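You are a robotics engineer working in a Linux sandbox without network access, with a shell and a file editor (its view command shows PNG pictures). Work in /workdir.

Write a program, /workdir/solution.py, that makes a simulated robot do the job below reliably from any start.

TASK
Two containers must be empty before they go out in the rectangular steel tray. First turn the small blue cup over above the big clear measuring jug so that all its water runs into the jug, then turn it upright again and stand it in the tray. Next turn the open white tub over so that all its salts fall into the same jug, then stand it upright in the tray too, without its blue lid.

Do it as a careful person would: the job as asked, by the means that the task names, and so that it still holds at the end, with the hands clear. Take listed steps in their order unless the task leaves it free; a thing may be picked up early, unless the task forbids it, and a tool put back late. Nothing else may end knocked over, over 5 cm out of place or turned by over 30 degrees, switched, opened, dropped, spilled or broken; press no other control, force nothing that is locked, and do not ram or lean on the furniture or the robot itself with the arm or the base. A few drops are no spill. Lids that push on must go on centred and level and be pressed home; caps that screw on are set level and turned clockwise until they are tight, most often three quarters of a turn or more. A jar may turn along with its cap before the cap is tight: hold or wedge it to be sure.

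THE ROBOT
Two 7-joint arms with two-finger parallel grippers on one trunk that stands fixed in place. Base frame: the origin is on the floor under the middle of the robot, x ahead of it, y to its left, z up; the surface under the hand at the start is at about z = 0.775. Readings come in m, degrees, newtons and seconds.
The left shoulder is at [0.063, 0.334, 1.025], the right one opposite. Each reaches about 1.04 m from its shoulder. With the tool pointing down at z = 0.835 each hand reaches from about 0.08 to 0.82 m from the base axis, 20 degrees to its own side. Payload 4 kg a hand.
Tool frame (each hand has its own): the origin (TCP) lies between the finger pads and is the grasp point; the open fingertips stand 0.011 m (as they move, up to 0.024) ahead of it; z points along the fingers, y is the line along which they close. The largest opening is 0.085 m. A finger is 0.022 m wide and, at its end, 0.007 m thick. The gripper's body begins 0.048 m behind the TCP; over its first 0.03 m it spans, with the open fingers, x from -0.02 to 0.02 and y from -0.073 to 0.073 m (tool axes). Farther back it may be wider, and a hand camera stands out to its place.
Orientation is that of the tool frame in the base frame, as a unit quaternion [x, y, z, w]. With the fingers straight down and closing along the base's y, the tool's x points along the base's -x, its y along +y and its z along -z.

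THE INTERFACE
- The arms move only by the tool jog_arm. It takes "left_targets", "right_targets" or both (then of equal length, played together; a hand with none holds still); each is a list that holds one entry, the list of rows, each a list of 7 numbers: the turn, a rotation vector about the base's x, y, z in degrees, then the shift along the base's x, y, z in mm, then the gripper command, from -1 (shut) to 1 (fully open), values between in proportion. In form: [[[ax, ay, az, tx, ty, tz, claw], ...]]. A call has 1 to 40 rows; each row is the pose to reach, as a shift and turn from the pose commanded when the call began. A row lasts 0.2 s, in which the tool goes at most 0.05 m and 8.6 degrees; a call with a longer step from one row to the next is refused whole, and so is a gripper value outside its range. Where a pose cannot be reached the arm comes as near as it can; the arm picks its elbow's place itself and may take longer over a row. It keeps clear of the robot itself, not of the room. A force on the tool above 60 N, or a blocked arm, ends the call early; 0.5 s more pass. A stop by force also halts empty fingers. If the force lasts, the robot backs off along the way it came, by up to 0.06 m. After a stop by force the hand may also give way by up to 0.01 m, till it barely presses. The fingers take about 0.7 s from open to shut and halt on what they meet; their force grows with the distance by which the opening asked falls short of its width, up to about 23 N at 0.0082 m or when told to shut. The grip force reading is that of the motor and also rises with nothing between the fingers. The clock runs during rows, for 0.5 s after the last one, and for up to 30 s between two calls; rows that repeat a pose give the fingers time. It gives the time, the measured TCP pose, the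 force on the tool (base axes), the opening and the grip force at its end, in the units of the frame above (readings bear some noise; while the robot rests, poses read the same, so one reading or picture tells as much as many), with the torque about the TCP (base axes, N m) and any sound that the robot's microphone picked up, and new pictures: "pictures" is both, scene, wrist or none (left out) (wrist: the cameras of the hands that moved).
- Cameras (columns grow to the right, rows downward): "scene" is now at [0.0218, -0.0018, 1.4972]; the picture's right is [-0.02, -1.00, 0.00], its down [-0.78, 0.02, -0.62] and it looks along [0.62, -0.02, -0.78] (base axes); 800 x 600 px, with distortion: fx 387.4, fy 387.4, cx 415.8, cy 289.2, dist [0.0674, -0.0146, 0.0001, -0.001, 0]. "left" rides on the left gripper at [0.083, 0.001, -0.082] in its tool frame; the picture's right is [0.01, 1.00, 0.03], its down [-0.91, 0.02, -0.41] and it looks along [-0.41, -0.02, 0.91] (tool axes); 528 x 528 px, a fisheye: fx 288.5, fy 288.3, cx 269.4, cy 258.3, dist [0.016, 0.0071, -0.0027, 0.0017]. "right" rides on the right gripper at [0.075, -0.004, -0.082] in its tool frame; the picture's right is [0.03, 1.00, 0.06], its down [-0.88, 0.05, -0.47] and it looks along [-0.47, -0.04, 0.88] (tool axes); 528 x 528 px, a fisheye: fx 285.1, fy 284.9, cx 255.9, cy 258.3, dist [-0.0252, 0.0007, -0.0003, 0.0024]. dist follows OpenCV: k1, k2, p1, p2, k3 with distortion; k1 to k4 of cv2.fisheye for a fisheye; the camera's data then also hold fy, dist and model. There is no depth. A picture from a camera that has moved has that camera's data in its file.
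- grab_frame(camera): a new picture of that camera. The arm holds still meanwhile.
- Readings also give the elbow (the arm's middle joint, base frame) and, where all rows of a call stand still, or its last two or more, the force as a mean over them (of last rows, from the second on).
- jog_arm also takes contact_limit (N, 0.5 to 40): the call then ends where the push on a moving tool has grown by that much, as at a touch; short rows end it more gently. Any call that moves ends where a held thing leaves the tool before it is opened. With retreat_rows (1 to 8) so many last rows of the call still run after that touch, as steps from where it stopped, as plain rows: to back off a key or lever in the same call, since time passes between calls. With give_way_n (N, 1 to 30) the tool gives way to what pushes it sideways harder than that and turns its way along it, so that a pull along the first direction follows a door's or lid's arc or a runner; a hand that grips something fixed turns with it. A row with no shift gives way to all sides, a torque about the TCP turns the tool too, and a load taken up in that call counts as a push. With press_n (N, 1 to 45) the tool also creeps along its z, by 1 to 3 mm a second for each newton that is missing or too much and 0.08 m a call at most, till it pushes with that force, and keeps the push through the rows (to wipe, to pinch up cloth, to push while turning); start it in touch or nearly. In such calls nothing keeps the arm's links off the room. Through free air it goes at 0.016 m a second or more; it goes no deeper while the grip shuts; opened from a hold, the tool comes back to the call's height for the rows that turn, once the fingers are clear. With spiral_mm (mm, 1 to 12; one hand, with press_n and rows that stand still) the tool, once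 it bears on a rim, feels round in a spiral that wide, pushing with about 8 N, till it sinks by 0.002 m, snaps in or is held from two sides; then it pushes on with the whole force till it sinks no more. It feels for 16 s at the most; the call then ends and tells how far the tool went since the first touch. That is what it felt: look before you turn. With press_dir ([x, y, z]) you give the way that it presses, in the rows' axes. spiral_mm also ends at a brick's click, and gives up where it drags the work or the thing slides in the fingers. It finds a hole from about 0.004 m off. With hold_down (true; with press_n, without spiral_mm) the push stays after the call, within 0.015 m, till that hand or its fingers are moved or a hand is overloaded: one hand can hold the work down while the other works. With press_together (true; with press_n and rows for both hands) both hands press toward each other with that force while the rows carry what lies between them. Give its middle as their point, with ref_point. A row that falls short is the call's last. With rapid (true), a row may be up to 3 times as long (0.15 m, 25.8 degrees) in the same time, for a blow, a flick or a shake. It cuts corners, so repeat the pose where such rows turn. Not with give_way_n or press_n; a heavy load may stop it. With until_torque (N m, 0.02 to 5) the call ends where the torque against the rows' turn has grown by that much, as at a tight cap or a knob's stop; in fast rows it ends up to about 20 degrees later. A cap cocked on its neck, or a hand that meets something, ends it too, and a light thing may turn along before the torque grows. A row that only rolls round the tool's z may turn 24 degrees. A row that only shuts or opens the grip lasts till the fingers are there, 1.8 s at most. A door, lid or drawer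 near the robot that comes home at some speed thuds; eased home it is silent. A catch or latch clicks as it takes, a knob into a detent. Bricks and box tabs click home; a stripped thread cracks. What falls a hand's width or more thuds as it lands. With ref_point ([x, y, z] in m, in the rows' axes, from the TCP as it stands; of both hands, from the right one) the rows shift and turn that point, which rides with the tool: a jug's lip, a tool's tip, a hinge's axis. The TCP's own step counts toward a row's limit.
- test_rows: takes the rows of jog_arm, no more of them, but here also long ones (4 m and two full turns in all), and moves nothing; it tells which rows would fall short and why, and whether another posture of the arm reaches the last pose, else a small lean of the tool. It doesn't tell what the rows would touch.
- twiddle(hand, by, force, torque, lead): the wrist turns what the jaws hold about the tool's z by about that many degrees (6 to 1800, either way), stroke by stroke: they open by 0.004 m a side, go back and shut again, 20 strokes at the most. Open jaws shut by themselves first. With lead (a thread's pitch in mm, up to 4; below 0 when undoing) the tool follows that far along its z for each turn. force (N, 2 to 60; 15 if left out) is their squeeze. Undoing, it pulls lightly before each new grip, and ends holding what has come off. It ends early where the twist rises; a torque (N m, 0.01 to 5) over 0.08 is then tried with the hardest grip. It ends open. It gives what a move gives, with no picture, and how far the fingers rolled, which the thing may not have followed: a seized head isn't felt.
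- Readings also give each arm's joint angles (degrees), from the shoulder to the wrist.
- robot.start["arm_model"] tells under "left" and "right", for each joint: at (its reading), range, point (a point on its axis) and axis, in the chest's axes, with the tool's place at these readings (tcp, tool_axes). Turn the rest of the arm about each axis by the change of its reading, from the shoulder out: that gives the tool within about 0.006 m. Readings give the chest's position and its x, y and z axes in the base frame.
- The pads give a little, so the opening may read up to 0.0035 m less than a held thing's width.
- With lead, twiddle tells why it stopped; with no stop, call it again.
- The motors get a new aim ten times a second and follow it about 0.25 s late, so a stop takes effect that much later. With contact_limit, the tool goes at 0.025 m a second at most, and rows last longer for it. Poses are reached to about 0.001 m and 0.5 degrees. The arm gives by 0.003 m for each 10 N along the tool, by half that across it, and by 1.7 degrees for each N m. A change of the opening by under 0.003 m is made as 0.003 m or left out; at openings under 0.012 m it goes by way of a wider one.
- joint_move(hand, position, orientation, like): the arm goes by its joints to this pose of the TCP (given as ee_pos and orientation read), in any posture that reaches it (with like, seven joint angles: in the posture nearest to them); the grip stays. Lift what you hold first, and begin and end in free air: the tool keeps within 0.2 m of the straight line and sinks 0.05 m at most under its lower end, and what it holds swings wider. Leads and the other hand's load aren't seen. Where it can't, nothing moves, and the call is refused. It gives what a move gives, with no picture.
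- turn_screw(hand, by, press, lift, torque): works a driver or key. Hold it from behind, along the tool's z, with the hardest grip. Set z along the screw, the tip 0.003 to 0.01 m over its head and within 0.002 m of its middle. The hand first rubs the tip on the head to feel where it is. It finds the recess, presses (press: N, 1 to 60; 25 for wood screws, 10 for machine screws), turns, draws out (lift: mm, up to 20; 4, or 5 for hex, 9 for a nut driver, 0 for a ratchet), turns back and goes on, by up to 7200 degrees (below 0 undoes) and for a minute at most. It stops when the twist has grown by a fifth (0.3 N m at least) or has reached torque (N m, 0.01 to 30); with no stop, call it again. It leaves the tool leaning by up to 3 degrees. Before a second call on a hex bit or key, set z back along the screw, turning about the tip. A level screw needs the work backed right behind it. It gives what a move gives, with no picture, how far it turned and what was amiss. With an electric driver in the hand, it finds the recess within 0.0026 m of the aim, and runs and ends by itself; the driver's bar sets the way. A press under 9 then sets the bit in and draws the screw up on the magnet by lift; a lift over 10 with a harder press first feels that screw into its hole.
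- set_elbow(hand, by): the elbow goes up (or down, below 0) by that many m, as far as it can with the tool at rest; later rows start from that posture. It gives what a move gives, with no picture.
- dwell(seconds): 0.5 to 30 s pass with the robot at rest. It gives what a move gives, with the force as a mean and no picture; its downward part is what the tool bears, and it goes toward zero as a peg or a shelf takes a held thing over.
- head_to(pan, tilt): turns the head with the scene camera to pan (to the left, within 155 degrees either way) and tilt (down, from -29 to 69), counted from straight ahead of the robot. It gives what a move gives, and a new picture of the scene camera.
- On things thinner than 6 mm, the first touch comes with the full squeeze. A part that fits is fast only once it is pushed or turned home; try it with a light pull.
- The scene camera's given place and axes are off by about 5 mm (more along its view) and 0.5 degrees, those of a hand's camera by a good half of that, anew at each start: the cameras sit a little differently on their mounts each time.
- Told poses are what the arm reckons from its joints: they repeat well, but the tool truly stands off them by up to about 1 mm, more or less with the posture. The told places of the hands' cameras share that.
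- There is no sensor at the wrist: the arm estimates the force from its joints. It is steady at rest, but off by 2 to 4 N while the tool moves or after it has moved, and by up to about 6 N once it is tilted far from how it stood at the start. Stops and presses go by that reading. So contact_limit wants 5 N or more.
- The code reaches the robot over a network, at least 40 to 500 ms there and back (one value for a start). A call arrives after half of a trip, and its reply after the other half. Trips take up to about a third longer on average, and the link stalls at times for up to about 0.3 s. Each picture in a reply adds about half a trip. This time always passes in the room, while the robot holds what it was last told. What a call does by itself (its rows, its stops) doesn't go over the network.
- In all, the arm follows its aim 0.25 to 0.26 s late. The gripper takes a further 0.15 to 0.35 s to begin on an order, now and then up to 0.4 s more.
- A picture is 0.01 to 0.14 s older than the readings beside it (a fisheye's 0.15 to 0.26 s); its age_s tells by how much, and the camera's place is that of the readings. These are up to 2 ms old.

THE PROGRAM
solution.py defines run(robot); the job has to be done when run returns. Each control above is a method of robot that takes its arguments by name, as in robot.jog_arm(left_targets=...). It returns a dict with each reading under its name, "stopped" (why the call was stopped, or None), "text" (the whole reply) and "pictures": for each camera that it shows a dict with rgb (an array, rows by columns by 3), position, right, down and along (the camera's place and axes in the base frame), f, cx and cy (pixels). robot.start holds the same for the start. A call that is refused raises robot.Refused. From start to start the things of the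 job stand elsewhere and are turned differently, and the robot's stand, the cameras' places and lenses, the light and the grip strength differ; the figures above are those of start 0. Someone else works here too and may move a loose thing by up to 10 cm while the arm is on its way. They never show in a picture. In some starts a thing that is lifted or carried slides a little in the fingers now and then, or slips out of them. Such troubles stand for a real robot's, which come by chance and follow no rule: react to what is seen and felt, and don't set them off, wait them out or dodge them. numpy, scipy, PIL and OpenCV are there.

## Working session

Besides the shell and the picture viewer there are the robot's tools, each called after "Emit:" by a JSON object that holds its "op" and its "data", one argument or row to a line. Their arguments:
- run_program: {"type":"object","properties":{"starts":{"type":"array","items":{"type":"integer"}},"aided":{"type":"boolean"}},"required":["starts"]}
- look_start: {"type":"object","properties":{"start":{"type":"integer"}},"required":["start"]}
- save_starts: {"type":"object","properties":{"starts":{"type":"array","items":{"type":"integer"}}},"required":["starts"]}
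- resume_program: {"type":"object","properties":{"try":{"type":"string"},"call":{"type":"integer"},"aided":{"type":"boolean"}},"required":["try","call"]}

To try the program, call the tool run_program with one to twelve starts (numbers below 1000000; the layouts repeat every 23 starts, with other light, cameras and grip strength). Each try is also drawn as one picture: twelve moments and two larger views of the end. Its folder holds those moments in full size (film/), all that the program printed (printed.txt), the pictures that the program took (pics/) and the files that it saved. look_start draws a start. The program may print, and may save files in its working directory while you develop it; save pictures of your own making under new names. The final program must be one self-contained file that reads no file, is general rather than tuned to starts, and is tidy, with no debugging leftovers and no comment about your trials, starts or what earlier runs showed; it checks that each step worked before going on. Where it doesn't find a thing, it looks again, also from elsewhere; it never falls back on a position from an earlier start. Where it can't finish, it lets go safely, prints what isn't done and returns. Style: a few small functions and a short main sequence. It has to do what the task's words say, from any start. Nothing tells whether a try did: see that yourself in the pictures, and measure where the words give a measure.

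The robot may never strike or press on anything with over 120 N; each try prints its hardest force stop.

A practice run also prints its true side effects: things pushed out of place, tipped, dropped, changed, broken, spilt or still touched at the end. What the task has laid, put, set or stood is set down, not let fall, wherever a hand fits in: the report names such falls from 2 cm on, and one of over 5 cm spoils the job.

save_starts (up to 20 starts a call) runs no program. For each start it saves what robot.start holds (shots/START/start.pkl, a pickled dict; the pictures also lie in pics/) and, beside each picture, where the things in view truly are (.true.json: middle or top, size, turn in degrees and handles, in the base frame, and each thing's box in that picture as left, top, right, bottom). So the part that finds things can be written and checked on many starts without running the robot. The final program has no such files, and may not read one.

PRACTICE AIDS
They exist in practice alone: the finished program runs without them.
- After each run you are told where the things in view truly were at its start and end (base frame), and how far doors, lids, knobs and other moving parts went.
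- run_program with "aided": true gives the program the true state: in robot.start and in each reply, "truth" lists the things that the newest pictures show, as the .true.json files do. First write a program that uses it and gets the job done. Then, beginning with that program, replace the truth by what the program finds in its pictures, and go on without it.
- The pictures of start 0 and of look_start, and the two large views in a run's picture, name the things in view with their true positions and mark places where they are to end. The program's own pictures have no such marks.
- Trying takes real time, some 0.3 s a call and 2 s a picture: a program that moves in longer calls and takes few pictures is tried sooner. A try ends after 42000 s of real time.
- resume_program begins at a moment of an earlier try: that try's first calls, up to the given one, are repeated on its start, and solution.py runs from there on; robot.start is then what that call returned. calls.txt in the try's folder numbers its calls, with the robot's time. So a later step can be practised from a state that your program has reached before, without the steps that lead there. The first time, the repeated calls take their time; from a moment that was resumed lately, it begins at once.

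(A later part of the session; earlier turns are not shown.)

Emit:
{"op": "run_program", "data": {
  "starts": [69,70,71,72,73,74,6,7,77,78,79,80],
  "aided": true
}}

```text
start 69: the program ran to its end; ended at 240 s after 138 calls; force stops 0; side effects: none; picture: runs/011_start69/film.png
truly, at the start (base frame, m): blue dosing cup middle [0.421, -0.154, 0.797], turned -179.0 degrees; measuring jug middle [0.66, -0.118, 0.852], turned 85.0 degrees; dressing tray top [0.338, 0.365, 0.779], turned 18.0 degrees; salts tub middle [0.36, -0.386, 0.805], turned 174.0 degrees
truly, at the end (base frame, m): blue dosing cup middle [0.386, 0.382, 0.801], turned -175.0 degrees; measuring jug middle [0.66, -0.118, 0.852], turned 85.0 degrees; dressing tray top [0.338, 0.365, 0.779], turned 18.0 degrees; salts tub middle [0.304, 0.355, 0.808], turned -176.0 degrees
truly, parts that move: Monday lid turns from 0 (shut) to 125 (open) degrees: -0 at the start, -0 to -0 on the way, -0 at the end; Tuesday lid turns from 0 (shut) to 125 (open) degrees: -0 at the start, -0 to -0 on the way, -0 at the end; Wednesday lid turns from 0 (shut) to 125 (open) degrees: -0 at the start, -0 to -0 on the way, -0 at the end; Thursday lid turns from 0 (shut) to 125 (open) degrees: -0 at the start, -0 to -0 on the way, -0 at the end; Friday lid turns from 0 (shut) to 125 (open) degrees: -0 at the start, -0 to -0 on the way, -0 at the end; Saturday lid turns from 0 (shut) to 125 (open) degrees: -0 at the start, -0 to -0 on the way, -0 at the end; Sunday lid turns from 0 (shut) to 125 (open) degrees: -0 at the start, -0 to -0 on the way, -0 at the end; thermometer key slides from 0 (shut) to 2 (open) mm: -0 at the start, -0 to -0 on the way, -0 at the end

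start 70: the program ran to its end; ended at 163 s after 84 calls; force stops 0; side effects: spare cup is still touched; picture: runs/011_start70/film.png
truly, at the start (base frame, m): blue dosing cup middle [0.47, -0.283, 0.804], turned -19.0 degrees; measuring jug middle [0.563, 0.016, 0.859], turned -102.0 degrees; dressing tray top [0.279, 0.217, 0.785], turned -90.0 degrees; salts tub middle [0.244, -0.331, 0.812], turned -21.0 degrees; Sunday lid middle [0.496, 0.201, 0.807], turned to -0.0 degrees (shut 0.0, open 125.0); dressing tray middle [0.279, 0.217, 0.803], turned -90.0 degrees; Saturday lid middle [0.521, 0.19, 0.807], turned to -0.0 degrees (shut 0.0, open 125.0); Friday lid middle [0.546, 0.179, 0.807], turned to -0.0 degrees (shut 0.0, open 125.0); Thursday lid middle [0.572, 0.168, 0.807], turned to -0.0 degrees (shut 0.0, open 125.0); Wednesday lid middle [0.597, 0.157, 0.807], turned to -0.0 degrees (shut 0.0, open 125.0)
truly, at the end (base frame, m): blue dosing cup middle [0.525, 0.123, 0.981], turned -18.0 degrees; measuring jug middle [0.563, 0.016, 0.859], turned -102.0 degrees; dressing tray top [0.279, 0.217, 0.785], turned -90.0 degrees; salts tub middle [0.244, -0.331, 0.812], turned -21.0 degrees; Friday lid middle [0.546, 0.179, 0.807], turned to -0.0 degrees (shut 0.0, open 125.0); Saturday lid middle [0.521, 0.19, 0.807], turned to -0.0 degrees (shut 0.0, open 125.0); Thursday lid middle [0.572, 0.168, 0.807], turned to -0.0 degrees (shut 0.0, open 125.0); Sunday lid middle [0.496, 0.201, 0.807], turned to -0.0 degrees (shut 0.0, open 125.0); Wednesday lid middle [0.597, 0.157, 0.807], turned to -0.0 degrees (shut 0.0, open 125.0); Tuesday lid middle [0.622, 0.145, 0.807], turned to -0.0 degrees (shut 0.0, open 125.0);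 pill box middle [0.571, 0.167, 0.793], turned 156.0 degrees; Monday lid middle [0.648, 0.134, 0.807], turned to -0.0 degrees (shut 0.0, open 125.0); steel gallipot middle [0.476, 0.301, 0.801], turned -148.0 degrees; vitamin capsule middle [0.624, 0.319, 0.793], turned 153.0 degrees; vitamin capsule middle [0.606, 0.34, 0.793], turned -131.0 degrees; capsule dish middle [0.619, 0.333, 0.792], turned 167.0 degrees
truly, parts that move: Sunday lid turns from 0 (shut) to 125 (open) degrees: -0 at the start, -0 to -0 on the way, -0 at the end; Saturday lid turns from 0 (shut) to 125 (open) degrees: -0 at the start, -0 to -0 on the way, -0 at the end; Friday lid turns from 0 (shut) to 125 (open) degrees: -0 at the start, -0 to -0 on the way, -0 at the end; Thursday lid turns from 0 (shut) to 125 (open) degrees: -0 at the start, -0 to -0 on the way, -0 at the end; Wednesday lid turns from 0 (shut) to 125 (open) degrees: -0 at the start, -0 to -0 on the way, -0 at the end; Monday lid turns from 0 (shut) to 125 (open) degrees: -0 at the start, -0 to -0 on the way, -0 at the end; Tuesday lid turns from 0 (shut) to 125 (open) degrees: -0 at the start, -0 to -0 on the way, -0 at the end; tweezer arm turns from 0 (shut) to 2 (open) degrees: -0 at the start, -0 to -0 on the way, -0 at the end
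Attempt 1 ended: the cup does not look empty
Not done

start 71: the program ran to its end; ended at 234 s after 133 calls; force stops 0; side effects: spilled 29 ml or g; measuring jug was pushed out of place; something was spilt; picture: runs/011_start71/film.png
truly, at the start (base frame, m): blue dosing cup middle [0.641, -0.059, 0.794], turned -167.0 degrees; measuring jug middle [0.75, 0.085, 0.848], turned 114.0 degrees; dressing tray top [0.604, 0.427, 0.775], turned -142.0 degrees; salts tub middle [0.58, -0.395, 0.801], turned -164.0 degrees
truly, at the end (base frame, m): blue dosing cup middle [0.567, 0.4, 0.797], turned -148.0 degrees; measuring jug middle [0.824, 0.061, 0.848], turned 143.0 degrees; dressing tray top [0.604, 0.427, 0.775], turned -142.0 degrees; salts tub middle [0.635, 0.448, 0.804], turned -121.0 degrees
truly, parts that move: Sunday lid turns from 0 (shut) to 125 (open) degrees: -0 at the start, -0 to -0 on the way, -0 at the end; Saturday lid turns from 0 (shut) to 125 (open) degrees: -0 at the start, -0 to -0 on the way, -0 at the end; Friday lid turns from 0 (shut) to 125 (open) degrees: -0 at the start, -0 to -0 on the way, -0 at the end; Thursday lid turns from 0 (shut) to 125 (open) degrees: -0 at the start, -0 to -0 on the way, -0 at the end; Wednesday lid turns from 0 (shut) to 125 (open) degrees: -0 at the start, -0 to -0 on the way, -0 at the end; Tuesday lid turns from 0 (shut) to 125 (open) degrees: -0 at the start, -0 to -0 on the way, -0 at the end; Monday lid turns from 0 (shut) to 125 (open) degrees: -0 at the start, -0 to -0 on the way, -0 at the end

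start 72: the program ran to its end; ended at 80 s after 37 calls; force stops 0; side effects: spare cup is still touched; picture: runs/011_start72/film.png
truly, at the start (base frame, m): blue dosing cup middle [0.56, -0.185, 0.805], turned -175.0 degrees; measuring jug middle [0.351, -0.04, 0.859], turned -59.0 degrees; dressing tray top [0.364, 0.352, 0.786], turned 150.0 degrees; salts tub middle [0.297, -0.363, 0.812], turned 55.0 degrees; dressing tray middle [0.364, 0.352, 0.803], turned 150.0 degrees; Sunday lid middle [0.534, 0.143, 0.808], turned to -0.0 degrees (shut 0.0, open 125.0); Saturday lid middle [0.56, 0.135, 0.808], turned to -0.0 degrees (shut 0.0, open 125.0)
truly, at the end (base frame, m): blue dosing cup middle [0.56, -0.186, 0.805], turned -175.0 degrees; measuring jug middle [0.351, -0.04, 0.859], turned -59.0 degrees; dressing tray top [0.364, 0.352, 0.786], turned 150.0 degrees; salts tub middle [0.297, -0.363, 0.812], turned 55.0 degrees; crepe bandage middle [0.661, -0.259, 0.803]; gauze swab middle [0.532, -0.338, 0.784], its own corners [[0.563, -0.295, 0.786], [0.489, -0.307, 0.783], [0.501, -0.38, 0.784], [0.574, -0.369, 0.784]], 100% lying open; clear plastic bag middle [0.528, -0.372, 0.784]; plaster strip middle [0.553, -0.379, 0.783], its own corners [[0.607, -0.314, 0.783], [0.516, -0.303, 0.783], [0.5, -0.443, 0.783], [0.591, -0.454, 0.783]], 100% lying open; antiseptic bottle middle [0.675, -0.364, 0.803], turned -96.0 degrees; bottle cap middle [0.717, -0.368, 0.803], turned -96.0 degrees; blister pack middle [0.811, -0.229, 0.784], turned 115.0 degrees; surgical tape roll middle [0.747, -0.357, 0.81], turned -96.0 degrees; gauze swab middle [0.698, -0.428, 0.811], its own corners [[0.721, -0.383, 0.824], [0.653, -0.405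, 0.804], [0.674, -0.473, 0.804], [0.742, -0.453, 0.825]], 100% lying open; first aid box middle [0.688, -0.436, 0.825], turned 174.0 degrees; first aid lid middle [0.688, -0.435, 0.788], turned -6.0 degrees; Wednesday lid middle [0.639, 0.109, 0.808], turned to -0.0 degrees (shut 0.0, open 125.0)
truly, parts that move: Sunday lid turns from 0 (shut) to 125 (open) degrees: -0 at the start, -0 to -0 on the way, -0 at the end; Saturday lid turns from 0 (shut) to 125 (open) degrees: -0 at the start, -0 to -0 on the way, -0 at the end; Tuesday lid turns from 0 (shut) to 125 (open) degrees: -0 at the start, -0 to -0 on the way, -0 at the end; Wednesday lid turns from 0 (shut) to 125 (open) degrees: -0 at the start, -0 to -0 on the way, -0 at the end; Monday lid turns from 0 (shut) to 125 (open) degrees: -0 at the start, -0 to -0 on the way, -0 at the end; Thursday lid turns from 0 (shut) to 125 (open) degrees: -0 at the start, -0 to -0 on the way, -0 at the end; Friday lid turns from 0 (shut) to 125 (open) degrees: -0 at the start, -0 to -0 on the way, -0 at the end; tweezer arm turns from 0 (shut) to 2 (open) degrees: -0 at the start, -0 to -0 on the way, -0 at the end
Attempt 1 ended: the cup does not sit in the fingers
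Not done

start 73: the program ran to its end; ended at 92 s after 49 calls; force stops 0; side effects: spare cup tipped; spare cup is still touched; picture: runs/011_start73/film.png
truly, at the start (base frame, m): blue dosing cup middle [0.302, -0.302, 0.785], turned -87.0 degrees; measuring jug middle [0.391, 0.099, 0.839], turned 168.0 degrees; dressing tray top [0.394, 0.32, 0.767], turned 106.0 degrees; salts tub middle [0.438, -0.108, 0.793], turned -134.0 degrees; dressing tray middle [0.394, 0.32, 0.784], turned 106.0 degrees
truly, at the end (base frame, m): blue dosing cup middle [0.41, 0.081, 1.009], turned -101.0 degrees; measuring jug middle [0.391, 0.099, 0.839], turned 168.0 degrees; dressing tray top [0.394, 0.32, 0.767], turned 106.0 degrees; salts tub middle [0.438, -0.108, 0.793], turned -134.0 degrees; Sunday lid middle [0.567, 0.173, 0.788], turned to -0.0 degrees (shut 0.0, open 125.0); Saturday lid middle [0.594, 0.178, 0.788], turned to -0.0 degrees (shut 0.0, open 125.0); Friday lid middle [0.621, 0.184, 0.788], turned to -0.0 degrees (shut 0.0, open 125.0); dressing tray middle [0.394, 0.32, 0.784], turned 106.0 degrees; Thursday lid middle [0.647, 0.189, 0.788], turned to -0.0 degrees (shut 0.0, open 125.0); steel gallipot middle [0.523, 0.326, 0.782], turned -166.0 degrees; pill box middle [0.648, 0.188, 0.775], turned -169.0 degrees; Wednesday lid middle [0.674, 0.195, 0.788], turned to -0.0 degrees (shut 0.0, open 125.0); Tuesday lid middle [0.701, 0.2, 0.788], turned to -0.0 degrees (shut 0.0, open 125.0); Monday lid middle [0.728, 0.206, 0.788], turned to -0.0 degrees (shut 0.0, open 125.0)
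truly, parts that move: Sunday lid turns from 0 (shut) to 125 (open) degrees: -0 at the start, -0 to -0 on the way, -0 at the end; Saturday lid turns from 0 (shut) to 125 (open) degrees: -0 at the start, -0 to -0 on the way, -0 at the end; Friday lid turns from 0 (shut) to 125 (open) degrees: -0 at the start, -0 to -0 on the way, -0 at the end; Thursday lid turns from 0 (shut) to 125 (open) degrees: -0 at the start, -0 to -0 on the way, -0 at the end; Wednesday lid turns from 0 (shut) to 125 (open) degrees: -0 at the start, -0 to -0 on the way, -0 at the end; Tuesday lid turns from 0 (shut) to 125 (open) degrees: -0 at the start, -0 to -0 on the way, -0 at the end; Monday lid turns from 0 (shut) to 125 (open) degrees: -0 at the start, -0 to -0 on the way, -0 at the end; tweezer arm turns from 0 (shut) to 2 (open) degrees: -0 at the start, -0 to -0 on the way, -0 at the end
Attempt 1 ended: stopped in row 33 (left hand): the arm was blocked (upper arm on something outside); the commanded pose is now the measured one
Not done

start 74: the program ran to its end; ended at 239 s after 126 calls; force stops 0; side effects: none; picture: runs/011_start74/film.png
truly, at the start (base frame, m): blue dosing cup middle [0.277, -0.02, 0.808], turned 8.0 degrees; measuring jug middle [0.536, 0.046, 0.863], turned 155.0 degrees; dressing tray top [0.309, 0.434, 0.789], turned -62.0 degrees; salts tub middle [0.279, -0.193, 0.816], turned 60.0 degrees; Sunday lid middle [0.473, 0.218, 0.812], turned to -0.0 degrees (shut 0.0, open 125.0); Saturday lid middle [0.5, 0.223, 0.812], turned to -0.0 degrees (shut 0.0, open 125.0); Friday lid middle [0.527, 0.229, 0.812], turned to -0.0 degrees (shut 0.0, open 125.0); Thursday lid middle [0.555, 0.235, 0.812], turned to -0.0 degrees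 (shut 0.0, open 125.0)
truly, at the end (base frame, m): blue dosing cup middle [0.336, 0.384, 0.812], turned -43.0 degrees; measuring jug middle [0.536, 0.046, 0.863], turned 155.0 degrees; dressing tray top [0.312, 0.431, 0.789], turned -62.0 degrees; salts tub middle [0.298, 0.456, 0.819], turned 96.0 degrees
truly, parts that move: Sunday lid turns from 0 (shut) to 125 (open) degrees: -0 at the start, -0 to -0 on the way, -0 at the end; Saturday lid turns from 0 (shut) to 125 (open) degrees: -0 at the start, -0 to -0 on the way, -0 at the end; Friday lid turns from 0 (shut) to 125 (open) degrees: -0 at the start, -0 to -0 on the way, -0 at the end; Thursday lid turns from 0 (shut) to 125 (open) degrees: -0 at the start, -0 to -0 on the way, -0 at the end; Wednesday lid turns from 0 (shut) to 125 (open) degrees: -0 at the start, -0 to -0 on the way, -0 at the end; Tuesday lid turns from 0 (shut) to 125 (open) degrees: -0 at the start, -0 to -0 on the way, -0 at the end; Monday lid turns from 0 (shut) to 125 (open) degrees: -0 at the start, -0 to -0 on the way, -0 at the end; tweezer arm turns from 0 (shut) to 2 (open) degrees: -0 at the start, -0 to -0 on the way, -0 at the end

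start 6: the program ran to its end; ended at 258 s after 125 calls; force stops 0; side effects: none; picture: runs/011_start6/film.png
truly, at the start (base frame, m): blue dosing cup middle [0.751, -0.144, 0.728], turned 29.0 degrees; measuring jug middle [0.843, 0.033, 0.777], turned 180.0 degrees; dressing tray top [0.677, 0.365, 0.711], turned 89.0 degrees; salts tub middle [0.587, -0.352, 0.734], turned -41.0 degrees
truly, at the end (base frame, m): blue dosing cup middle [0.678, 0.318, 0.731], turned 45.0 degrees; measuring jug middle [0.843, 0.033, 0.777], turned 180.0 degrees; dressing tray top [0.676, 0.364, 0.711], turned 88.0 degrees; salts tub middle [0.678, 0.396, 0.737], turned -6.0 degrees
truly, parts that move: Sunday lid turns from 0 (shut) to 125 (open) degrees: -0 at the start, -0 to -0 on the way, -0 at the end; Saturday lid turns from 0 (shut) to 125 (open) degrees: -0 at the start, -0 to -0 on the way, -0 at the end; Friday lid turns from 0 (shut) to 125 (open) degrees: -0 at the start, -0 to -0 on the way, -0 at the end; Thursday lid turns from 0 (shut) to 125 (open) degrees: -0 at the start, -0 to -0 on the way, -0 at the end; Wednesday lid turns from 0 (shut) to 125 (open) degrees: -0 at the start, -0 to -0 on the way, -0 at the end; Tuesday lid turns from 0 (shut) to 125 (open) degrees: -0 at the start, -0 to -0 on the way, -0 at the end; Monday lid turns from 0 (shut) to 125 (open) degrees: -0 at the start, -0 to -0 on the way, -0 at the end; tweezer arm turns from 0 (shut) to 2 (open) degrees: -0 at the start, -0 to -0 on the way, -0 at the end

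start 7: the program ran to its end; ended at 95 s after 49 calls; force stops 0; side effects: spare cup tipped; dressing tray is still touched; spare cup is still touched; picture: runs/011_start7/film.png
truly, at the start (base frame, m): blue dosing cup middle [0.262, -0.313, 0.813], turned -24.0 degrees; measuring jug middle [0.473, 0.023, 0.868], turned -36.0 degrees; dressing tray top [0.285, 0.456, 0.794], turned 6.0 degrees; salts tub middle [0.267, -0.064, 0.82], turned -147.0 degrees
truly, at the end (base frame, m): blue dosing cup middle [0.463, 0.025, 1.072], turned -153.0 degrees; measuring jug middle [0.473, 0.023, 0.868], turned -36.0 degrees; dressing tray top [0.285, 0.429, 0.797], turned 2.0 degrees; salts tub middle [0.267, -0.064, 0.82], turned -147.0 degrees; Sunday lid middle [0.476, 0.165, 0.816], turned to -0.0 degrees (shut 0.0, open 125.0); Saturday lid middle [0.502, 0.173, 0.816], turned to -0.0 degrees (shut 0.0, open 125.0); Friday lid middle [0.529, 0.181, 0.816], turned to -0.0 degrees (shut 0.0, open 125.0); Thursday lid middle [0.556, 0.189, 0.816], turned to -0.0 degrees (shut 0.0, open 125.0); Wednesday lid middle [0.583, 0.197, 0.816], turned to -0.0 degrees (shut 0.0, open 125.0); pill box middle [0.556, 0.188, 0.802], turned -163.0 degrees; Tuesday lid middle [0.61, 0.205, 0.816], turned to -0.0 degrees (shut 0.0, open 125.0); Monday lid middle [0.637, 0.213, 0.816], turned to -0.0 degrees (shut 0.0, open 125.0); steel gallipot middle [0.491, 0.293, 0.81], turned -144.0 degrees; crepe bandage middle [0.692, -0.203, 0.812]; blister pack middle [0.78, 0.126, 0.793], turned 155.0 degrees
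truly, parts that move: Saturday lid turns from 0 (shut) to 125 (open) degrees: -0 at the start, -0 to -0 on the way, -0 at the end; Sunday lid turns from 0 (shut) to 125 (open) degrees: -0 at the start, -0 to -0 on the way, -0 at the end; Thursday lid turns from 0 (shut) to 125 (open) degrees: -0 at the start, -0 to -0 on the way, -0 at the end; Wednesday lid turns from 0 (shut) to 125 (open) degrees: -0 at the start, -0 to -0 on the way, -0 at the end; Friday lid turns from 0 (shut) to 125 (open) degrees: -0 at the start, -0 to -0 on the way, -0 at the end; Tuesday lid turns from 0 (shut) to 125 (open) degrees: -0 at the start, -0 to -0 on the way, -0 at the end; Monday lid turns from 0 (shut) to 125 (open) degrees: -0 at the start, -0 to -0 on the way, -0 at the end; tweezer arm turns from 0 (shut) to 2 (open) degrees: -0 at the start, -0 to -0 on the way, -0 at the end
Attempt 1 ended: stopped in row 35 (left hand): the arm was blocked (upper arm on something outside); the commanded pose is now the measured one
Not done

start 77: the program ran to its end; ended at 249 s after 122 calls; force stops 0; side effects: none; picture: runs/011_start77/film.png
truly, at the start (base frame, m): blue dosing cup middle [0.462, -0.172, 0.725], turned -127.0 degrees; measuring jug middle [0.655, -0.18, 0.775], turned -97.0 degrees; dressing tray top [0.43, 0.254, 0.708], turned 31.0 degrees; salts tub middle [0.468, -0.256, 0.732], turned 91.0 degrees; dressing tray middle [0.43, 0.254, 0.724], turned 31.0 degrees
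truly, at the end (base frame, m): blue dosing cup middle [0.388, 0.228, 0.728], turned -159.0 degrees; measuring jug middle [0.655, -0.18, 0.775], turned -97.0 degrees; dressing tray top [0.43, 0.254, 0.708], turned 31.0 degrees; salts tub middle [0.456, 0.266, 0.735], turned 77.0 degrees
truly, parts that move: Sunday lid turns from 0 (shut) to 125 (open) degrees: -0 at the start, -0 to -0 on the way, -0 at the end; Saturday lid turns from 0 (shut) to 125 (open) degrees: -0 at the start, -0 to -0 on the way, -0 at the end; Friday lid turns from 0 (shut) to 125 (open) degrees: -0 at the start, -0 to -0 on the way, -0 at the end; Thursday lid turns from 0 (shut) to 125 (open) degrees: -0 at the start, -0 to -0 on the way, -0 at the end; Wednesday lid turns from 0 (shut) to 125 (open) degrees: -0 at the start, -0 to -0 on the way, -0 at the end; Tuesday lid turns from 0 (shut) to 125 (open) degrees: -0 at the start, -0 to -0 on the way, -0 at the end; Monday lid turns from 0 (shut) to 125 (open) degrees: -0 at the start, -0 to -0 on the way, -0 at the end; thermometer key slides from 0 (shut) to 2 (open) mm: -0 at the start, -0 to -0 on the way, -0 at the end

start 78: the program ran to its end; ended at 230 s after 117 calls; force stops 0; side effects: salts tub is still touched; something was spilt; picture: runs/011_start78/film.png
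truly, at the start (base frame, m): blue dosing cup middle [0.343, -0.137, 0.73], turned -107.0 degrees; measuring jug middle [0.615, 0.008, 0.779], turned 57.0 degrees; dressing tray top [0.289, 0.299, 0.712], turned 12.0 degrees; salts tub middle [0.233, -0.13, 0.736], turned 33.0 degrees; dressing tray middle [0.289, 0.299, 0.728], turned 12.0 degrees; steel gallipot middle [0.494, 0.256, 0.726], turned 172.0 degrees; Sunday lid middle [0.544, 0.159, 0.732], turned to -0.0 degrees (shut 0.0, open 125.0)
truly, at the end (base frame, m): blue dosing cup middle [0.333, 0.313, 0.733], turned -92.0 degrees; measuring jug middle [0.615, 0.008, 0.779], turned 57.0 degrees; dressing tray top [0.289, 0.299, 0.712], turned 12.0 degrees; salts tub middle [0.261, 0.297, 0.742], turned 28.0 degrees; dressing tray middle [0.289, 0.299, 0.728], turned 12.0 degrees; steel gallipot middle [0.494, 0.256, 0.726], turned 172.0 degrees; teaspoon middle [0.521, 0.448, 0.716], turned -115.0 degrees; Sunday lid middle [0.544, 0.159, 0.732], turned to -0.0 degrees (shut 0.0, open 125.0); Saturday lid middle [0.569, 0.162, 0.732], turned to -0.0 degrees (shut 0.0, open 125.0); Friday lid middle [0.594, 0.164, 0.732], turned to -0.0 degrees (shut 0.0, open 125.0); vitamin capsule middle [0.635, 0.309, 0.719], turned -108.0 degrees; Thursday lid middle [0.619, 0.167, 0.732], turned to -0.0 degrees (shut 0.0, open 125.0); pill box middle [0.619, 0.166, 0.72], turned -174.0 degrees; capsule dish middle [0.648, 0.307, 0.719], turned -170.0 degrees; vitamin capsule middle [0.657, 0.322, 0.719], turned -165.0 degrees; vitamin capsule middle [0.658, 0.297, 0.719], turned 176.0 degrees
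truly, parts that move: Sunday lid turns from 0 (shut) to 125 (open) degrees: -0 at the start, -0 to -0 on the way, -0 at the end; Saturday lid turns from 0 (shut) to 125 (open) degrees: -0 at the start, -0 to -0 on the way, -0 at the end; Friday lid turns from 0 (shut) to 125 (open) degrees: -0 at the start, -0 to -0 on the way, -0 at the end; Thursday lid turns from 0 (shut) to 125 (open) degrees: -0 at the start, -0 to -0 on the way, -0 at the end; Wednesday lid turns from 0 (shut) to 125 (open) degrees: -0 at the start, -0 to -0 on the way, -0 at the end; Tuesday lid turns from 0 (shut) to 125 (open) degrees: -0 at the start, -0 to -0 on the way, -0 at the end; Monday lid turns from 0 (shut) to 125 (open) degrees: -0 at the start, -0 to -0 on the way, -0 at the end; hand gel pump bottle pump slides from 0 (shut) to 13 (open) mm: -0 at the start, -0 to -0 on the way, -0 at the end
Attempt 1 ended: something is in the way of the hand
Not done

start 79: the program ran to its end; ended at 239 s after 134 calls; force stops 0; side effects: none; picture: runs/011_start79/film.png
truly, at the start (base frame, m): blue dosing cup middle [0.762, -0.333, 0.721], turned 113.0 degrees; measuring jug middle [0.688, 0.091, 0.77], turned 7.0 degrees; dressing tray top [0.602, 0.352, 0.703], turned 96.0 degrees; salts tub middle [0.714, -0.152, 0.727], turned -72.0 degrees
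truly, at the end (base frame, m): blue dosing cup middle [0.608, 0.308, 0.723], turned 149.0 degrees; measuring jug middle [0.688, 0.091, 0.77], turned 7.0 degrees; dressing tray top [0.602, 0.35, 0.703], turned 96.0 degrees; salts tub middle [0.602, 0.378, 0.73], turned -65.0 degrees
truly, parts that move: Sunday lid turns from 0 (shut) to 125 (open) degrees: -0 at the start, -0 to -0 on the way, -0 at the end; Saturday lid turns from 0 (shut) to 125 (open) degrees: -0 at the start, -0 to -0 on the way, -0 at the end; Friday lid turns from 0 (shut) to 125 (open) degrees: -0 at the start, -0 to -0 on the way, -0 at the end; Thursday lid turns from 0 (shut) to 125 (open) degrees: -0 at the start, -0 to -0 on the way, -0 at the end; Wednesday lid turns from 0 (shut) to 125 (open) degrees: -0 at the start, -0 to -0 on the way, -0 at the end; Tuesday lid turns from 0 (shut) to 125 (open) degrees: -0 at the start, -0 to -0 on the way, -0 at the end; Monday lid turns from 0 (shut) to 125 (open) degrees: -0 at the start, -0 to -0 on the way, -0 at the end

start 80: the program ran to its end; ended at 297 s after 135 calls; force stops 0; side effects: none; picture: runs/011_start80/film.png
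truly, at the start (base frame, m): blue dosing cup middle [0.733, -0.348, 0.727], turned -136.0 degrees; measuring jug middle [0.899, -0.054, 0.777], turned 48.0 degrees; dressing tray top [0.605, 0.31, 0.71], turned 113.0 degrees; salts tub middle [0.634, -0.109, 0.734], turned 49.0 degrees
truly, at the end (base frame, m): blue dosing cup middle [0.625, 0.264, 0.73], turned -87.0 degrees; measuring jug middle [0.899, -0.054, 0.777], turned 48.0 degrees; dressing tray top [0.606, 0.308, 0.71], turned 113.0 degrees; salts tub middle [0.588, 0.332, 0.737], turned 92.0 degrees
truly, parts that move: Sunday lid turns from 0 (shut) to 125 (open) degrees: -0 at the start, -0 to -0 on the way, -0 at the end; Saturday lid turns from 0 (shut) to 125 (open) degrees: -0 at the start, -0 to -0 on the way, -0 at the end; Friday lid turns from 0 (shut) to 125 (open) degrees: -0 at the start, -0 to -0 on the way, -0 at the end; Thursday lid turns from 0 (shut) to 125 (open) degrees: -0 at the start, -0 to -0 on the way, -0 at the end; Wednesday lid turns from 0 (shut) to 125 (open) degrees: -0 at the start, -0 to -0 on the way, -0 at the end; Tuesday lid turns from 0 (shut) to 125 (open) degrees: -0 at the start, -0 to -0 on the way, -0 at the end; Monday lid turns from 0 (shut) to 125 (open) degrees: -0 at the start, -0 to -0 on the way, -0 at the end; thermometer key slides from 0 (shut) to 2 (open) mm: -0 at the start, -0 to -0 on the way, -0 at the end
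```

```bash
cd /workdir; ls runs/011_start71; grep -v OPTIONS runs/011_start71/notes.txt | sed -n '15,200p' | cut -c1-190 | sed 's/jog_arm //; s/, /,/g; s/  */ /g' | head -75
```

```text
calls.txt
film
film.png
log.pkl
notes.txt
pics
printed.txt
solution.py
 41.7 SEARCH cup [0,1,2,3,4,5,6,7,8,9] 0.54/0.18 [ 0.642 -0.06 0.817 0.996 0. ] moved [ 92.5 -59.7 0. ] err [ 1.5 -0.7 0.8] tilt 0
 41.7 SEARCH tub [0,1,2,3,4,5,6,7,8,9] 0.41/0.15 [ 0.58 -0.394 0.831 0.996 0. ] moved [ 30.1 -394.2 0. ] err [0.1 0.8 1.3] tilt 0
 41.7 SEARCH jug [0,1,2,3,4,5,6,7,8,9] 0.16/0.08 [0.76 0.072 0.924 0.996 0. ] moved [209.7 71.7 0. ] err [3.2 1.3 0.4] tilt 0
 41.7 SEARCH tray [0,1,2,3,4,5,6,7,8,9] 0.30/0.18 [ 0.602 0.428 0.814 0.996 38.938] moved [ 52. 428.4 0. ] err [-2. 1.4 38.8] tilt 0
 51.8 #25 joint_move left 0 [0.4203,0.33,1.2803] [33,-12,43,81,-18,85,49] E [-0.01,0.38,1.44] 0.0853 0.1 [-0.4,-2.3,-0.9] 
 51.8 test every row is in reach
 56.3 #27 right 19 [0.6184,-0.0772,0.968] [28,24,14,110,-86,18,97] E [0.22,-0.25,1.41] 0.0853 0.1 [1.6,-2.0,0.6] 
 57.3 #28 right 2 [0.6174,-0.0772,0.9699] [29,24,14,110,-86,18,96] E [0.22,-0.25,1.41] 0.0853 0.1 [1.4,-1.9,0.1] 
 57.3 SEARCH cup [10] 0.85/0.09 [ 0.642 -0.06 0.817 0.996 0. ] moved [-0.3 -0.3 0. ] err [ 1.2 -1. 0.8] tilt 0
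 59.3 #30 right 5 [0.6345,-0.0658,0.8633] [34,39,22,111,-122,28,129] E [0.29,-0.18,1.35] 0.0853 0.0 [1.3,-0.8,0.1] 
 59.3 SEARCH cup [11] 0.89/0.08 [ 0.643 -0.061 0.817 0.996 0. ] moved [ 0.6 -1.2 0. ] err [ 1.7 -2.2 0.8] tilt 0
 60.6 #32 right 2 [0.6351,-0.0673,0.8633] [33,39,22,111,-121,28,129] E [0.29,-0.18,1.35] 0.0853 0.1 [1.0,-1.9,0.2] 
 60.6 SEARCH cup [12] 0.89/0.12 [ 0.642 -0.06 0.817 0.996 0. ] moved [-0.4 0.9 0. ] err [ 1.3 -1.3 0.8] tilt 0
 62.0 #34 right 2 [0.6336,-0.0664,0.8646] [34,39,22,112,-122,28,129] E [0.29,-0.18,1.35] 0.0853 0.1 [1.4,-2.3,0.2] 
 66.4 #35 right 19 [0.6341,-0.0664,0.8081] [35,47,25,112,-132,36,137] E [0.32,-0.15,1.31] 0.0853 0.1 [0.2,-1.3,1.1] 
 68.7 #36 right 2 [0.6341,-0.0664,0.8086] [35,47,25,112,-132,36,137] E [0.32,-0.15,1.31] 0.0425 20.4 [-0.1,-1.3,1.7] 
 69.7 #37 right 2 [0.6341,-0.0664,0.8086] [35,47,25,112,-132,36,137] E [0.32,-0.15,1.31] 0.0425 21.1 [0.0,-1.3,1.7] 
 69.7 SEARCH cup deep [13] 0.35/0.00 [ 0.642 -0.061 0.815 0.996 0. ] moved [ 0.2 -0.1 -1.3] err [ 1.4 -1.6 -0.7] tilt 0
 69.7 CONTENTS cup 0.0404 grasp [10.1 -0.2 6.7]
 69.7 test every row is in reach
 74.0 #40 right 11 [0.6476,-0.0276,1.0124] [36,27,24,96,-65,29,74] E [0.22,-0.22,1.4] 0.0425 21.0 [0.4,-1.7,-0.7] 
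 75.0 #41 right 2 [0.6488,-0.0287,1.0123] [36,27,24,96,-65,29,74] E [0.22,-0.22,1.4] 0.0425 20.9 [0.4,-1.4,-0.6] 
 75.0 SEARCH jug [14] 0.26/0.09 [0.757 0.069 0.924 0.996 0. ] moved [-2.9 -3.2 0. ] err [ 0.2 -1.9 0.4] tilt 0
 76.6 #43 right 3 [0.6747,-0.0051,0.9826] [34,33,21,92,-69,27,76] E [0.26,-0.2,1.38] 0.0425 20.5 [0.4,-0.9,0.1] 
 76.6 SEARCH jug [15] 0.23/0.08 [0.757 0.069 0.924 0.996 0. ] moved [0.2 1. 0. ] err [ 0.4 -0.9 0.4] tilt 0
 78.0 #45 right 2 [0.6755,-0.0037,0.9827] [35,33,21,92,-68,27,75] E [0.25,-0.2,1.37] 0.0425 20.7 [0.6,-1.3,0.4] 
 78.0 SEARCH jug [16] 0.25/0.08 [0.757 0.069 0.924 0.996 0. ] moved [ 0.3 -0.6 0. ] err [ 0.7 -1.6 0.4] tilt 0
 79.3 #47 right 2 [0.6755,-0.0039,0.9828] [35,33,21,92,-68,27,75] E [0.25,-0.2,1.37] 0.0425 20.5 [0.7,-1.3,0.4] 
 79.3 SEARCH cup deep [17] 0.31/0.00 [0.683 0.003 0.99 0.996 0. ] moved [-0.1 -0. 0.1] err [ 2. -1.4 -0.4] tilt 0
 79.3 CONTENTS cup 0.0564 grasp [10. -0.2 6.8]
 81.9 #49 right 5 [0.7162,0.0557,0.977] [43,44,33,72,-56,39,48] E [0.28,-0.13,1.33] 0.0425 20.7 [0.6,-2.3,0.8] 
 90.2 #50 right 37 [0.7466,0.0574,1.0678] [39,60,28,95,-171,85,-16] E [0.35,-0.1,1.23] 0.0425 20.5 [1.2,-0.7,-0.4] 
 92.8 #51 dwell right 0 [0.7465,0.0578,1.0675] [39,60,28,95,-171,85,-16] E [0.35,-0.1,1.23] 0.0425 20.1 [1.2,-1.0,-0.5] 
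 101.7 #52 right 40 [0.6747,-0.0046,0.9825] [27,32,10,92,-60,22,70] E [0.26,-0.23,1.38] 0.0425 20.5 [0.5,-0.4,0.0] 
 102.5 #53 right 1 [0.6754,-0.0033,0.9821] [27,32,9,92,-61,22,71] E [0.26,-0.23,1.38] 0.0425 20.4 [1.1,-0.8,1.1] 
 103.5 #54 right 2 [0.6754,-0.0039,0.9823] [27,32,9,92,-61,22,71] E [0.26,-0.23,1.38] 0.0425 19.9 [0.2,-0.9,1.1] 
 103.5 SEARCH cup deep [18] 0.30/0.00 [0.683 0.003 0.993 0.996 0. ] moved [ 0.4 -0. 3.6] err [ 0.3 -2.5 -3.3] tilt 6
 103.5 CONTENTS cup 0.0184 grasp [10.2 -0.5 10.3]
 103.5 test every row is in reach
 108.4 #57 right 17 [0.5208,0.3039,0.9489] [55,45,10,74,-50,24,55] E [0.24,-0.09,1.32] 0.0425 20.1 [1.1,-1.4,1.7] 
 109.4 #58 right 2 [0.5206,0.3053,0.9488] [55,45,11,74,-50,24,55] E [0.24,-0.09,1.32] 0.0425 20.0 [1.8,-1.9,1.0] 
 109.4 SEARCH tray [19] 0.38/0.18 [ 0.606 0.426 0.814 0.996 38.062] moved [ 4.3 -2.5 0. ] err [ 2.2 -1. 38.8] tilt 0
 111.9 #60 right 4 [0.5406,0.3385,0.8791] [52,55,6,67,-51,20,58] E [0.27,-0.06,1.27] 0.0425 20.6 [1.0,0.1,-0.5] 
 111.9 SEARCH tray [20] 0.38/0.22 [ 0.606 0.425 0.814 0.996 38.129] moved [ 0.1 -0.5 0. ] err [ 2.3 -1.5 38.8] tilt 0
 114.0 #62 right 2 [0.5404,0.3386,0.8793] [53,55,7,67,-51,20,57] E [0.27,-0.06,1.27] 0.0425 20.3 [1.1,-1.0,-1.2] 
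 114.0 SEARCH tray [21] 0.36/0.20 [ 0.607 0.426 0.814 0.996 38.203] moved [0.2 0.8 0. ] err [ 2.6 -0.7 38.8] tilt 0
 115.9 #64 right 3 [0.5611,0.3851,0.8687] [56,62,13,52,-48,26,47] E [0.27,-0.02,1.22] 0.0422 20.0 [1.3,-1.6,0.7] 
 116.9 #65 right 2 [0.5611,0.385,0.8684] [56,62,13,52,-48,27,47] E [0.27,-0.02,1.22] 0.0422 20.0 [1.3,-1.8,0.3] 
 116.9 SEARCH cup deep [22] 0.29/0.00 [0.565 0.393 0.881 0.996 0. ] moved [-0.3 -0.7 1.9] err [ 1.5 -2.6 -4.3] tilt 8
 116.9 CONTENTS cup 0.0329 grasp [ 9.5 -0.5 12.3]
 118.9 #67 right 2 [0.5621,0.3861,0.8672] [56,63,14,51,-47,27,45] E [0.27,-0.02,1.21] 0.0422 19.5 [0.7,-1.9,0.4] 
 123.9 #68 right 22 [0.5619,0.3861,0.8082] [55,67,10,52,-51,22,53] E [0.29,-0.01,1.18] 0.0422 20.1 [0.7,-1.2,4.6] 
 125.7 #69 right 2 [0.5619,0.3859,0.808] [55,67,10,52,-51,22,53] E [0.29,-0.01,1.18] 0.0581 0.1 [0.9,-0.4,0.1] 
 127.3 #70 right 5 [0.5602,0.3855,0.8625] [56,63,14,52,-49,27,48] E [0.27,-0.02,1.21] 0.0581 0.0 [1.0,-1.4,-0.1] 
 128.9 #71 right 2 [0.5602,0.3855,0.8625] [56,63,13,52,-49,27,48] E [0.27,-0.02,1.21] 0.0847 0.1 [0.9,-1.3,-0.1] 
 130.7 #72 right 6 [0.5252,0.3032,0.949] [54,45,10,74,-51,24,56] E [0.24,-0.09,1.32] 0.0847 0.1 [-0.3,-1.6,-0.2] 
 130.7 SEARCH cup [23] 0.52/0.17 [0.569 0.397 0.82 0.996 0. ] moved [2.7 2.9 0. ] err [ 1.9 -2.6 1.5] tilt 0
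 135.6 #74 joint_move right 0 [0.4191,-0.3304,1.2799] [32,-12,43,81,-18,85,49] E [-0.01,-0.38,1.44] 0.0847 0.0 [0.2,0.0,0.0] 
 135.6 test every row is in reach
 142.3 #76 left 30 [0.5688,-0.3754,0.9772] [56,55,11,47,-25,34,21] E [0.26,0.05,1.26] 0.0853 0.1 [-0.3,-2.1,-0.1] 
 143.3 #77 left 2 [0.5688,-0.3753,0.9771] [56,55,11,47,-25,34,21] E [0.26,0.05,1.26] 0.0853 0.1 [-0.2,-2.0,-0.2] 
 143.3 SEARCH tub [24] 0.52/0.13 [ 0.58 -0.395 0.831 0.996 0. ] moved [-0.1 -1.1 0. ] err [-0. -0.3 1.3] tilt 0
 145.3 #79 left 5 [0.5793,-0.3924,0.8723] [54,64,7,47,-25,25,24] E [0.28,0.02,1.21] 0.0853 0.1 [-0.4,-3.4,0.0] 
 145.3 SEARCH tub [25] 0.44/0.12 [ 0.58 -0.394 0.831 0.996 0. ] moved [-0.1 1.3 0. ] err [-0.2 1. 1.3] tilt 0
 146.6 #81 left 2 [0.579,-0.3924,0.8723] [55,64,7,47,-25,24,24] E [0.28,0.02,1.21] 0.0853 0.1 [0.4,-2.9,-0.7] 
 146.6 SEARCH tub [26] 0.47/0.12 [ 0.581 -0.394 0.831 0.996 0. ] moved [0.8 0.1 0. ] err [0.7 1.1 1.3] tilt 0
 148.0 #83 left 2 [0.5792,-0.3924,0.8724] [54,64,7,47,-25,25,24] E [0.28,0.02,1.21] 0.0853 0.0 [-0.2,-2.2,-0.5] 
 152.4 #84 left 19 [0.5805,-0.392,0.817] [54,68,6,48,-29,20,29] E [0.29,0.01,1.18] 0.0853 0.0 [0.1,-2.1,0.2] 
 153.8 #85 left 2 [0.5804,-0.3922,0.8174] [54,68,6,48,-29,20,29] E [0.29,0.01,1.18] 0.0721 38.7 [0.4,-1.8,0.5] 
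 154.8 #86 left 2 [0.5803,-0.3922,0.8174] [54,68,6,48,-29,20,29] E [0.29,0.01,1.18] 0.0721 38.7 [0.5,-2.0,0.6] 
 154.8 SEARCH tub deep [27] 0.26/0.00 [ 0.58 -0.393 0.837 0.996 0. ] moved [-0.8 0.7 6.1] err [-1.5 0.8 7.5] tilt 0
 154.8 CONTENTS tub 0.1454 grasp [ 0.9 -0.4 20.1]
 154.8 test every row is in reach
 162.0 #89 left 27 [0.6347,0.1395,1.014] [2,20,-11,106,-41,13,54] E [0.21,0.33,1.42] 0.0721 38.7 [1.1,-4.6,-0.2] 
 163.0 #90 left 2 [0.6357,0.1394,1.0127] [4,20,-10,106,-40,12,53] E [0.21,0.32,1.42] 0.0721 39.0 [-0.7,-3.9,-0.1] 
```

```bash
cd /workdir && cat > nv.sh <<'EOF'
#!/bin/bash
# nv.sh run t0 t1 [pattern]
awk -v a=$2 -v b=$3 '$1>=a && $1<=b' runs/$1/notes.txt | grep -E "${4:-.}" | grep -vE ' (left|right) [12] \[|every row' | sed 's/jog_arm //; s/, /,/g; s/  */ /g; s/SEARCH //; s/\[ /[/g' | cut -c1-200
EOF
chmod +x nv.sh; ./nv.sh 011_start71 162 200; echo; ./nv.sh 011_start73 65 100 '#|OPT|test'; echo; ./nv.sh 011_start7 65 100 '#|OPT|test|jug'; grep -h '#' runs/011_start*/notes.txt | grep -oE '(sound|heard).*' | sort | uniq -c
```

```text
 162.0 #89 left 27 [0.6347,0.1395,1.014] [2,20,-11,106,-41,13,54] E [0.21,0.33,1.42] 0.0721 38.7 [1.1,-4.6,-0.2] 
 163.0 jug [28] 0.20/0.04 [0.759 0.073 0.924 0.996 0. ] moved [1.6 3.8 0. ] err [2.3 2.2 0.4] tilt 0
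 164.6 #92 left 3 [0.671,0.1232,0.9842] [3,27,-12,102,-40,10,55] E [0.25,0.32,1.4] 0.0721 39.3 [-1.1,-3.8,-0.1] 
 164.6 jug [29] 0.17/0.03 [0.761 0.071 0.924 0.996 0. ] moved [2.3 -2. 0. ] err [2.4 1.1 0.4] tilt 0
 166.0 jug [30] 0.18/0.05 [0.764 0.068 0.924 0.996 0. ] moved [3.4 -2.3 0. ] err [2.7 0.8 0.4] tilt 0
 167.3 tub deep [31] 0.38/0.08 [0.674 0.121 0.977 0.996 0. ] moved [-0.6 0.6 -27. ] err [-1.6 1.1 5. ] tilt 3
 167.3 CONTENTS tub 0.1131 grasp [0.1 -0.1 -6.9]
 169.8 #98 left 5 [0.715,0.0703,0.9784] [25,34,10,86,-33,24,33] E [0.28,0.23,1.37] 0.0721 38.2 [0.0,-2.4,-0.6] 
 178.4 #99 left 36 [0.7556,0.0779,1.0676] [25,55,18,105,-170,90,-6] E [0.38,0.18,1.26] 0.0721 38.5 [1.8,-5.6,2.7] 
 181.0 #100 dwell left 0 [0.7557,0.0776,1.0675] [25,55,18,105,-170,90,-6] E [0.38,0.18,1.26] 0.0721 39.1 [1.7,-5.5,2.7] 
 190.7 #101 left 40 [0.6769,0.1191,0.9835] [2,28,-15,100,-28,9,43] E [0.26,0.33,1.4] 0.0721 38.7 [-0.2,-3.1,-0.3] 
 191.7 tub deep [32] 0.40/0.00 [0.679 0.117 0.977 0.996 0. ] moved [2.2 -1.3 0.5] err [-1.7 0.4 6.8] tilt 1
 191.7 CONTENTS tub 0.0243 grasp [2.7 -0. -6.4]
 191.7 OPTIONS left tub tray [('0.05',-18),('0.06',-12),('0.08',-24)]
 196.5 #105 left 16 [0.5456,0.4766,0.9877] [-74,25,-48,116,-44,21,90] E [0.1,0.5,1.41] 0.0721 38.9 [0.3,-4.1,0.8] 
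 197.5 tray [33] 0.15/0.10 [0.606 0.427 0.814 0.996 39.058] moved [-0.8 0.6 0. ] err [1.8 -0.2 38.8] tilt 0
 200.0 #108 left 4 [0.5831,0.4649,0.9174] [-67,38,-49,116,-44,6,93] E [0.15,0.57,1.36] 0.0721 38.2 [-2.1,-3.4,1.1] 
 200.0 tray [34] 0.19/0.13 [0.606 0.427 0.814 0.996 39.22 ] moved [-0. 0. 0.] err [1.7 -0.1 38.8] tilt 0

 66.5 #34 left 19 [0.3002,-0.2888,0.8004] [43,53,-31,105,-24,-19,50] E [0.31,0.1,1.28] 0.0852 0.0 [-0.6,3.5,-3.2] 
 69.6 OPTIONS left cup jug [('0.19',-90),('0.19',-96),('0.20',-96)]
 77.1 #39 left 28 [0.4079,0.2487,1.0013] [-52,24,-40,111,-31,65,120] E [0.16,0.47,1.41] 0.0436 13.2 [-1.6,2.8,-2.2] 
 79.6 #42 left 3 [0.4047,0.209,0.9715] [-47,26,-41,116,-34,55,120] E [0.18,0.47,1.4] 0.0436 13.0 [-0.3,3.0,-3.1] 
 84.6 #48 left 5 [0.4207,0.1371,0.9673] [-33,24,-42,114,-32,47,110] E [0.2,0.43,1.41] 0.0436 13.5 [0.4,3.7,-3.1] 
 91.7 #49 left 37 [0.4087,0.1008,1.0098] [-42,118,-131,123,71,62,175] E [0.32,0.59,0.83] 0.0436 13.3 [-1.2,5.8,-4.0] stopped in row 33 (left hand): the arm was blocked (upper arm on something outside)

 68.6 #34 left 19 [0.2609,-0.3017,0.8281] [44,51,-33,104,-27,-15,56] E [0.3,0.11,1.29] 0.0851 0.1 [-1.2,-0.8,-1.8] 
 71.5 OPTIONS left cup jug [('0.09',-84),('0.09',-84),('0.10',-90)]
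 79.0 #39 left 27 [0.4414,0.1834,1.035] [-14,14,-3,110,-48,69,118] E [0.16,0.36,1.43] 0.0445 11.5 [-0.1,-2.1,-2.3] 
 80.0 jug [14] 0.33/0.07 [0.459 0.033 0.946 1.019 0. ] moved [0.8 -0.3 0. ] err [-0.7 0.7 -1. ] tilt 0
 81.7 #42 left 3 [0.447,0.1428,1.0056] [-9,17,-5,112,-51,60,118] E [0.18,0.36,1.43] 0.0445 11.0 [-1.2,-0.1,-0.8] 
 81.7 jug [15] 0.27/0.06 [0.459 0.032 0.946 1.019 0. ] moved [0.3 -1.1 0. ] err [-0.4 -0.4 -1. ] tilt 0
 83.1 jug [16] 0.28/0.07 [0.459 0.033 0.946 1.019 0. ] moved [-0.1 0.4 0. ] err [-0.5 -0. -1. ] tilt 0
 87.2 #48 left 5 [0.4722,0.0741,1.0011] [1,19,-8,106,-47,52,107] E [0.2,0.33,1.42] 0.0445 12.0 [-1.0,-0.7,-1.6] 
 94.7 #49 left 37 [0.4598,0.0436,1.0687] [-37,114,-123,120,80,40,175] E [0.36,0.58,0.86] 0.0445 12.3 [-3.4,1.2,-3.2] stopped in row 35 (left hand): the arm was blocked (upper arm on something outside)
```

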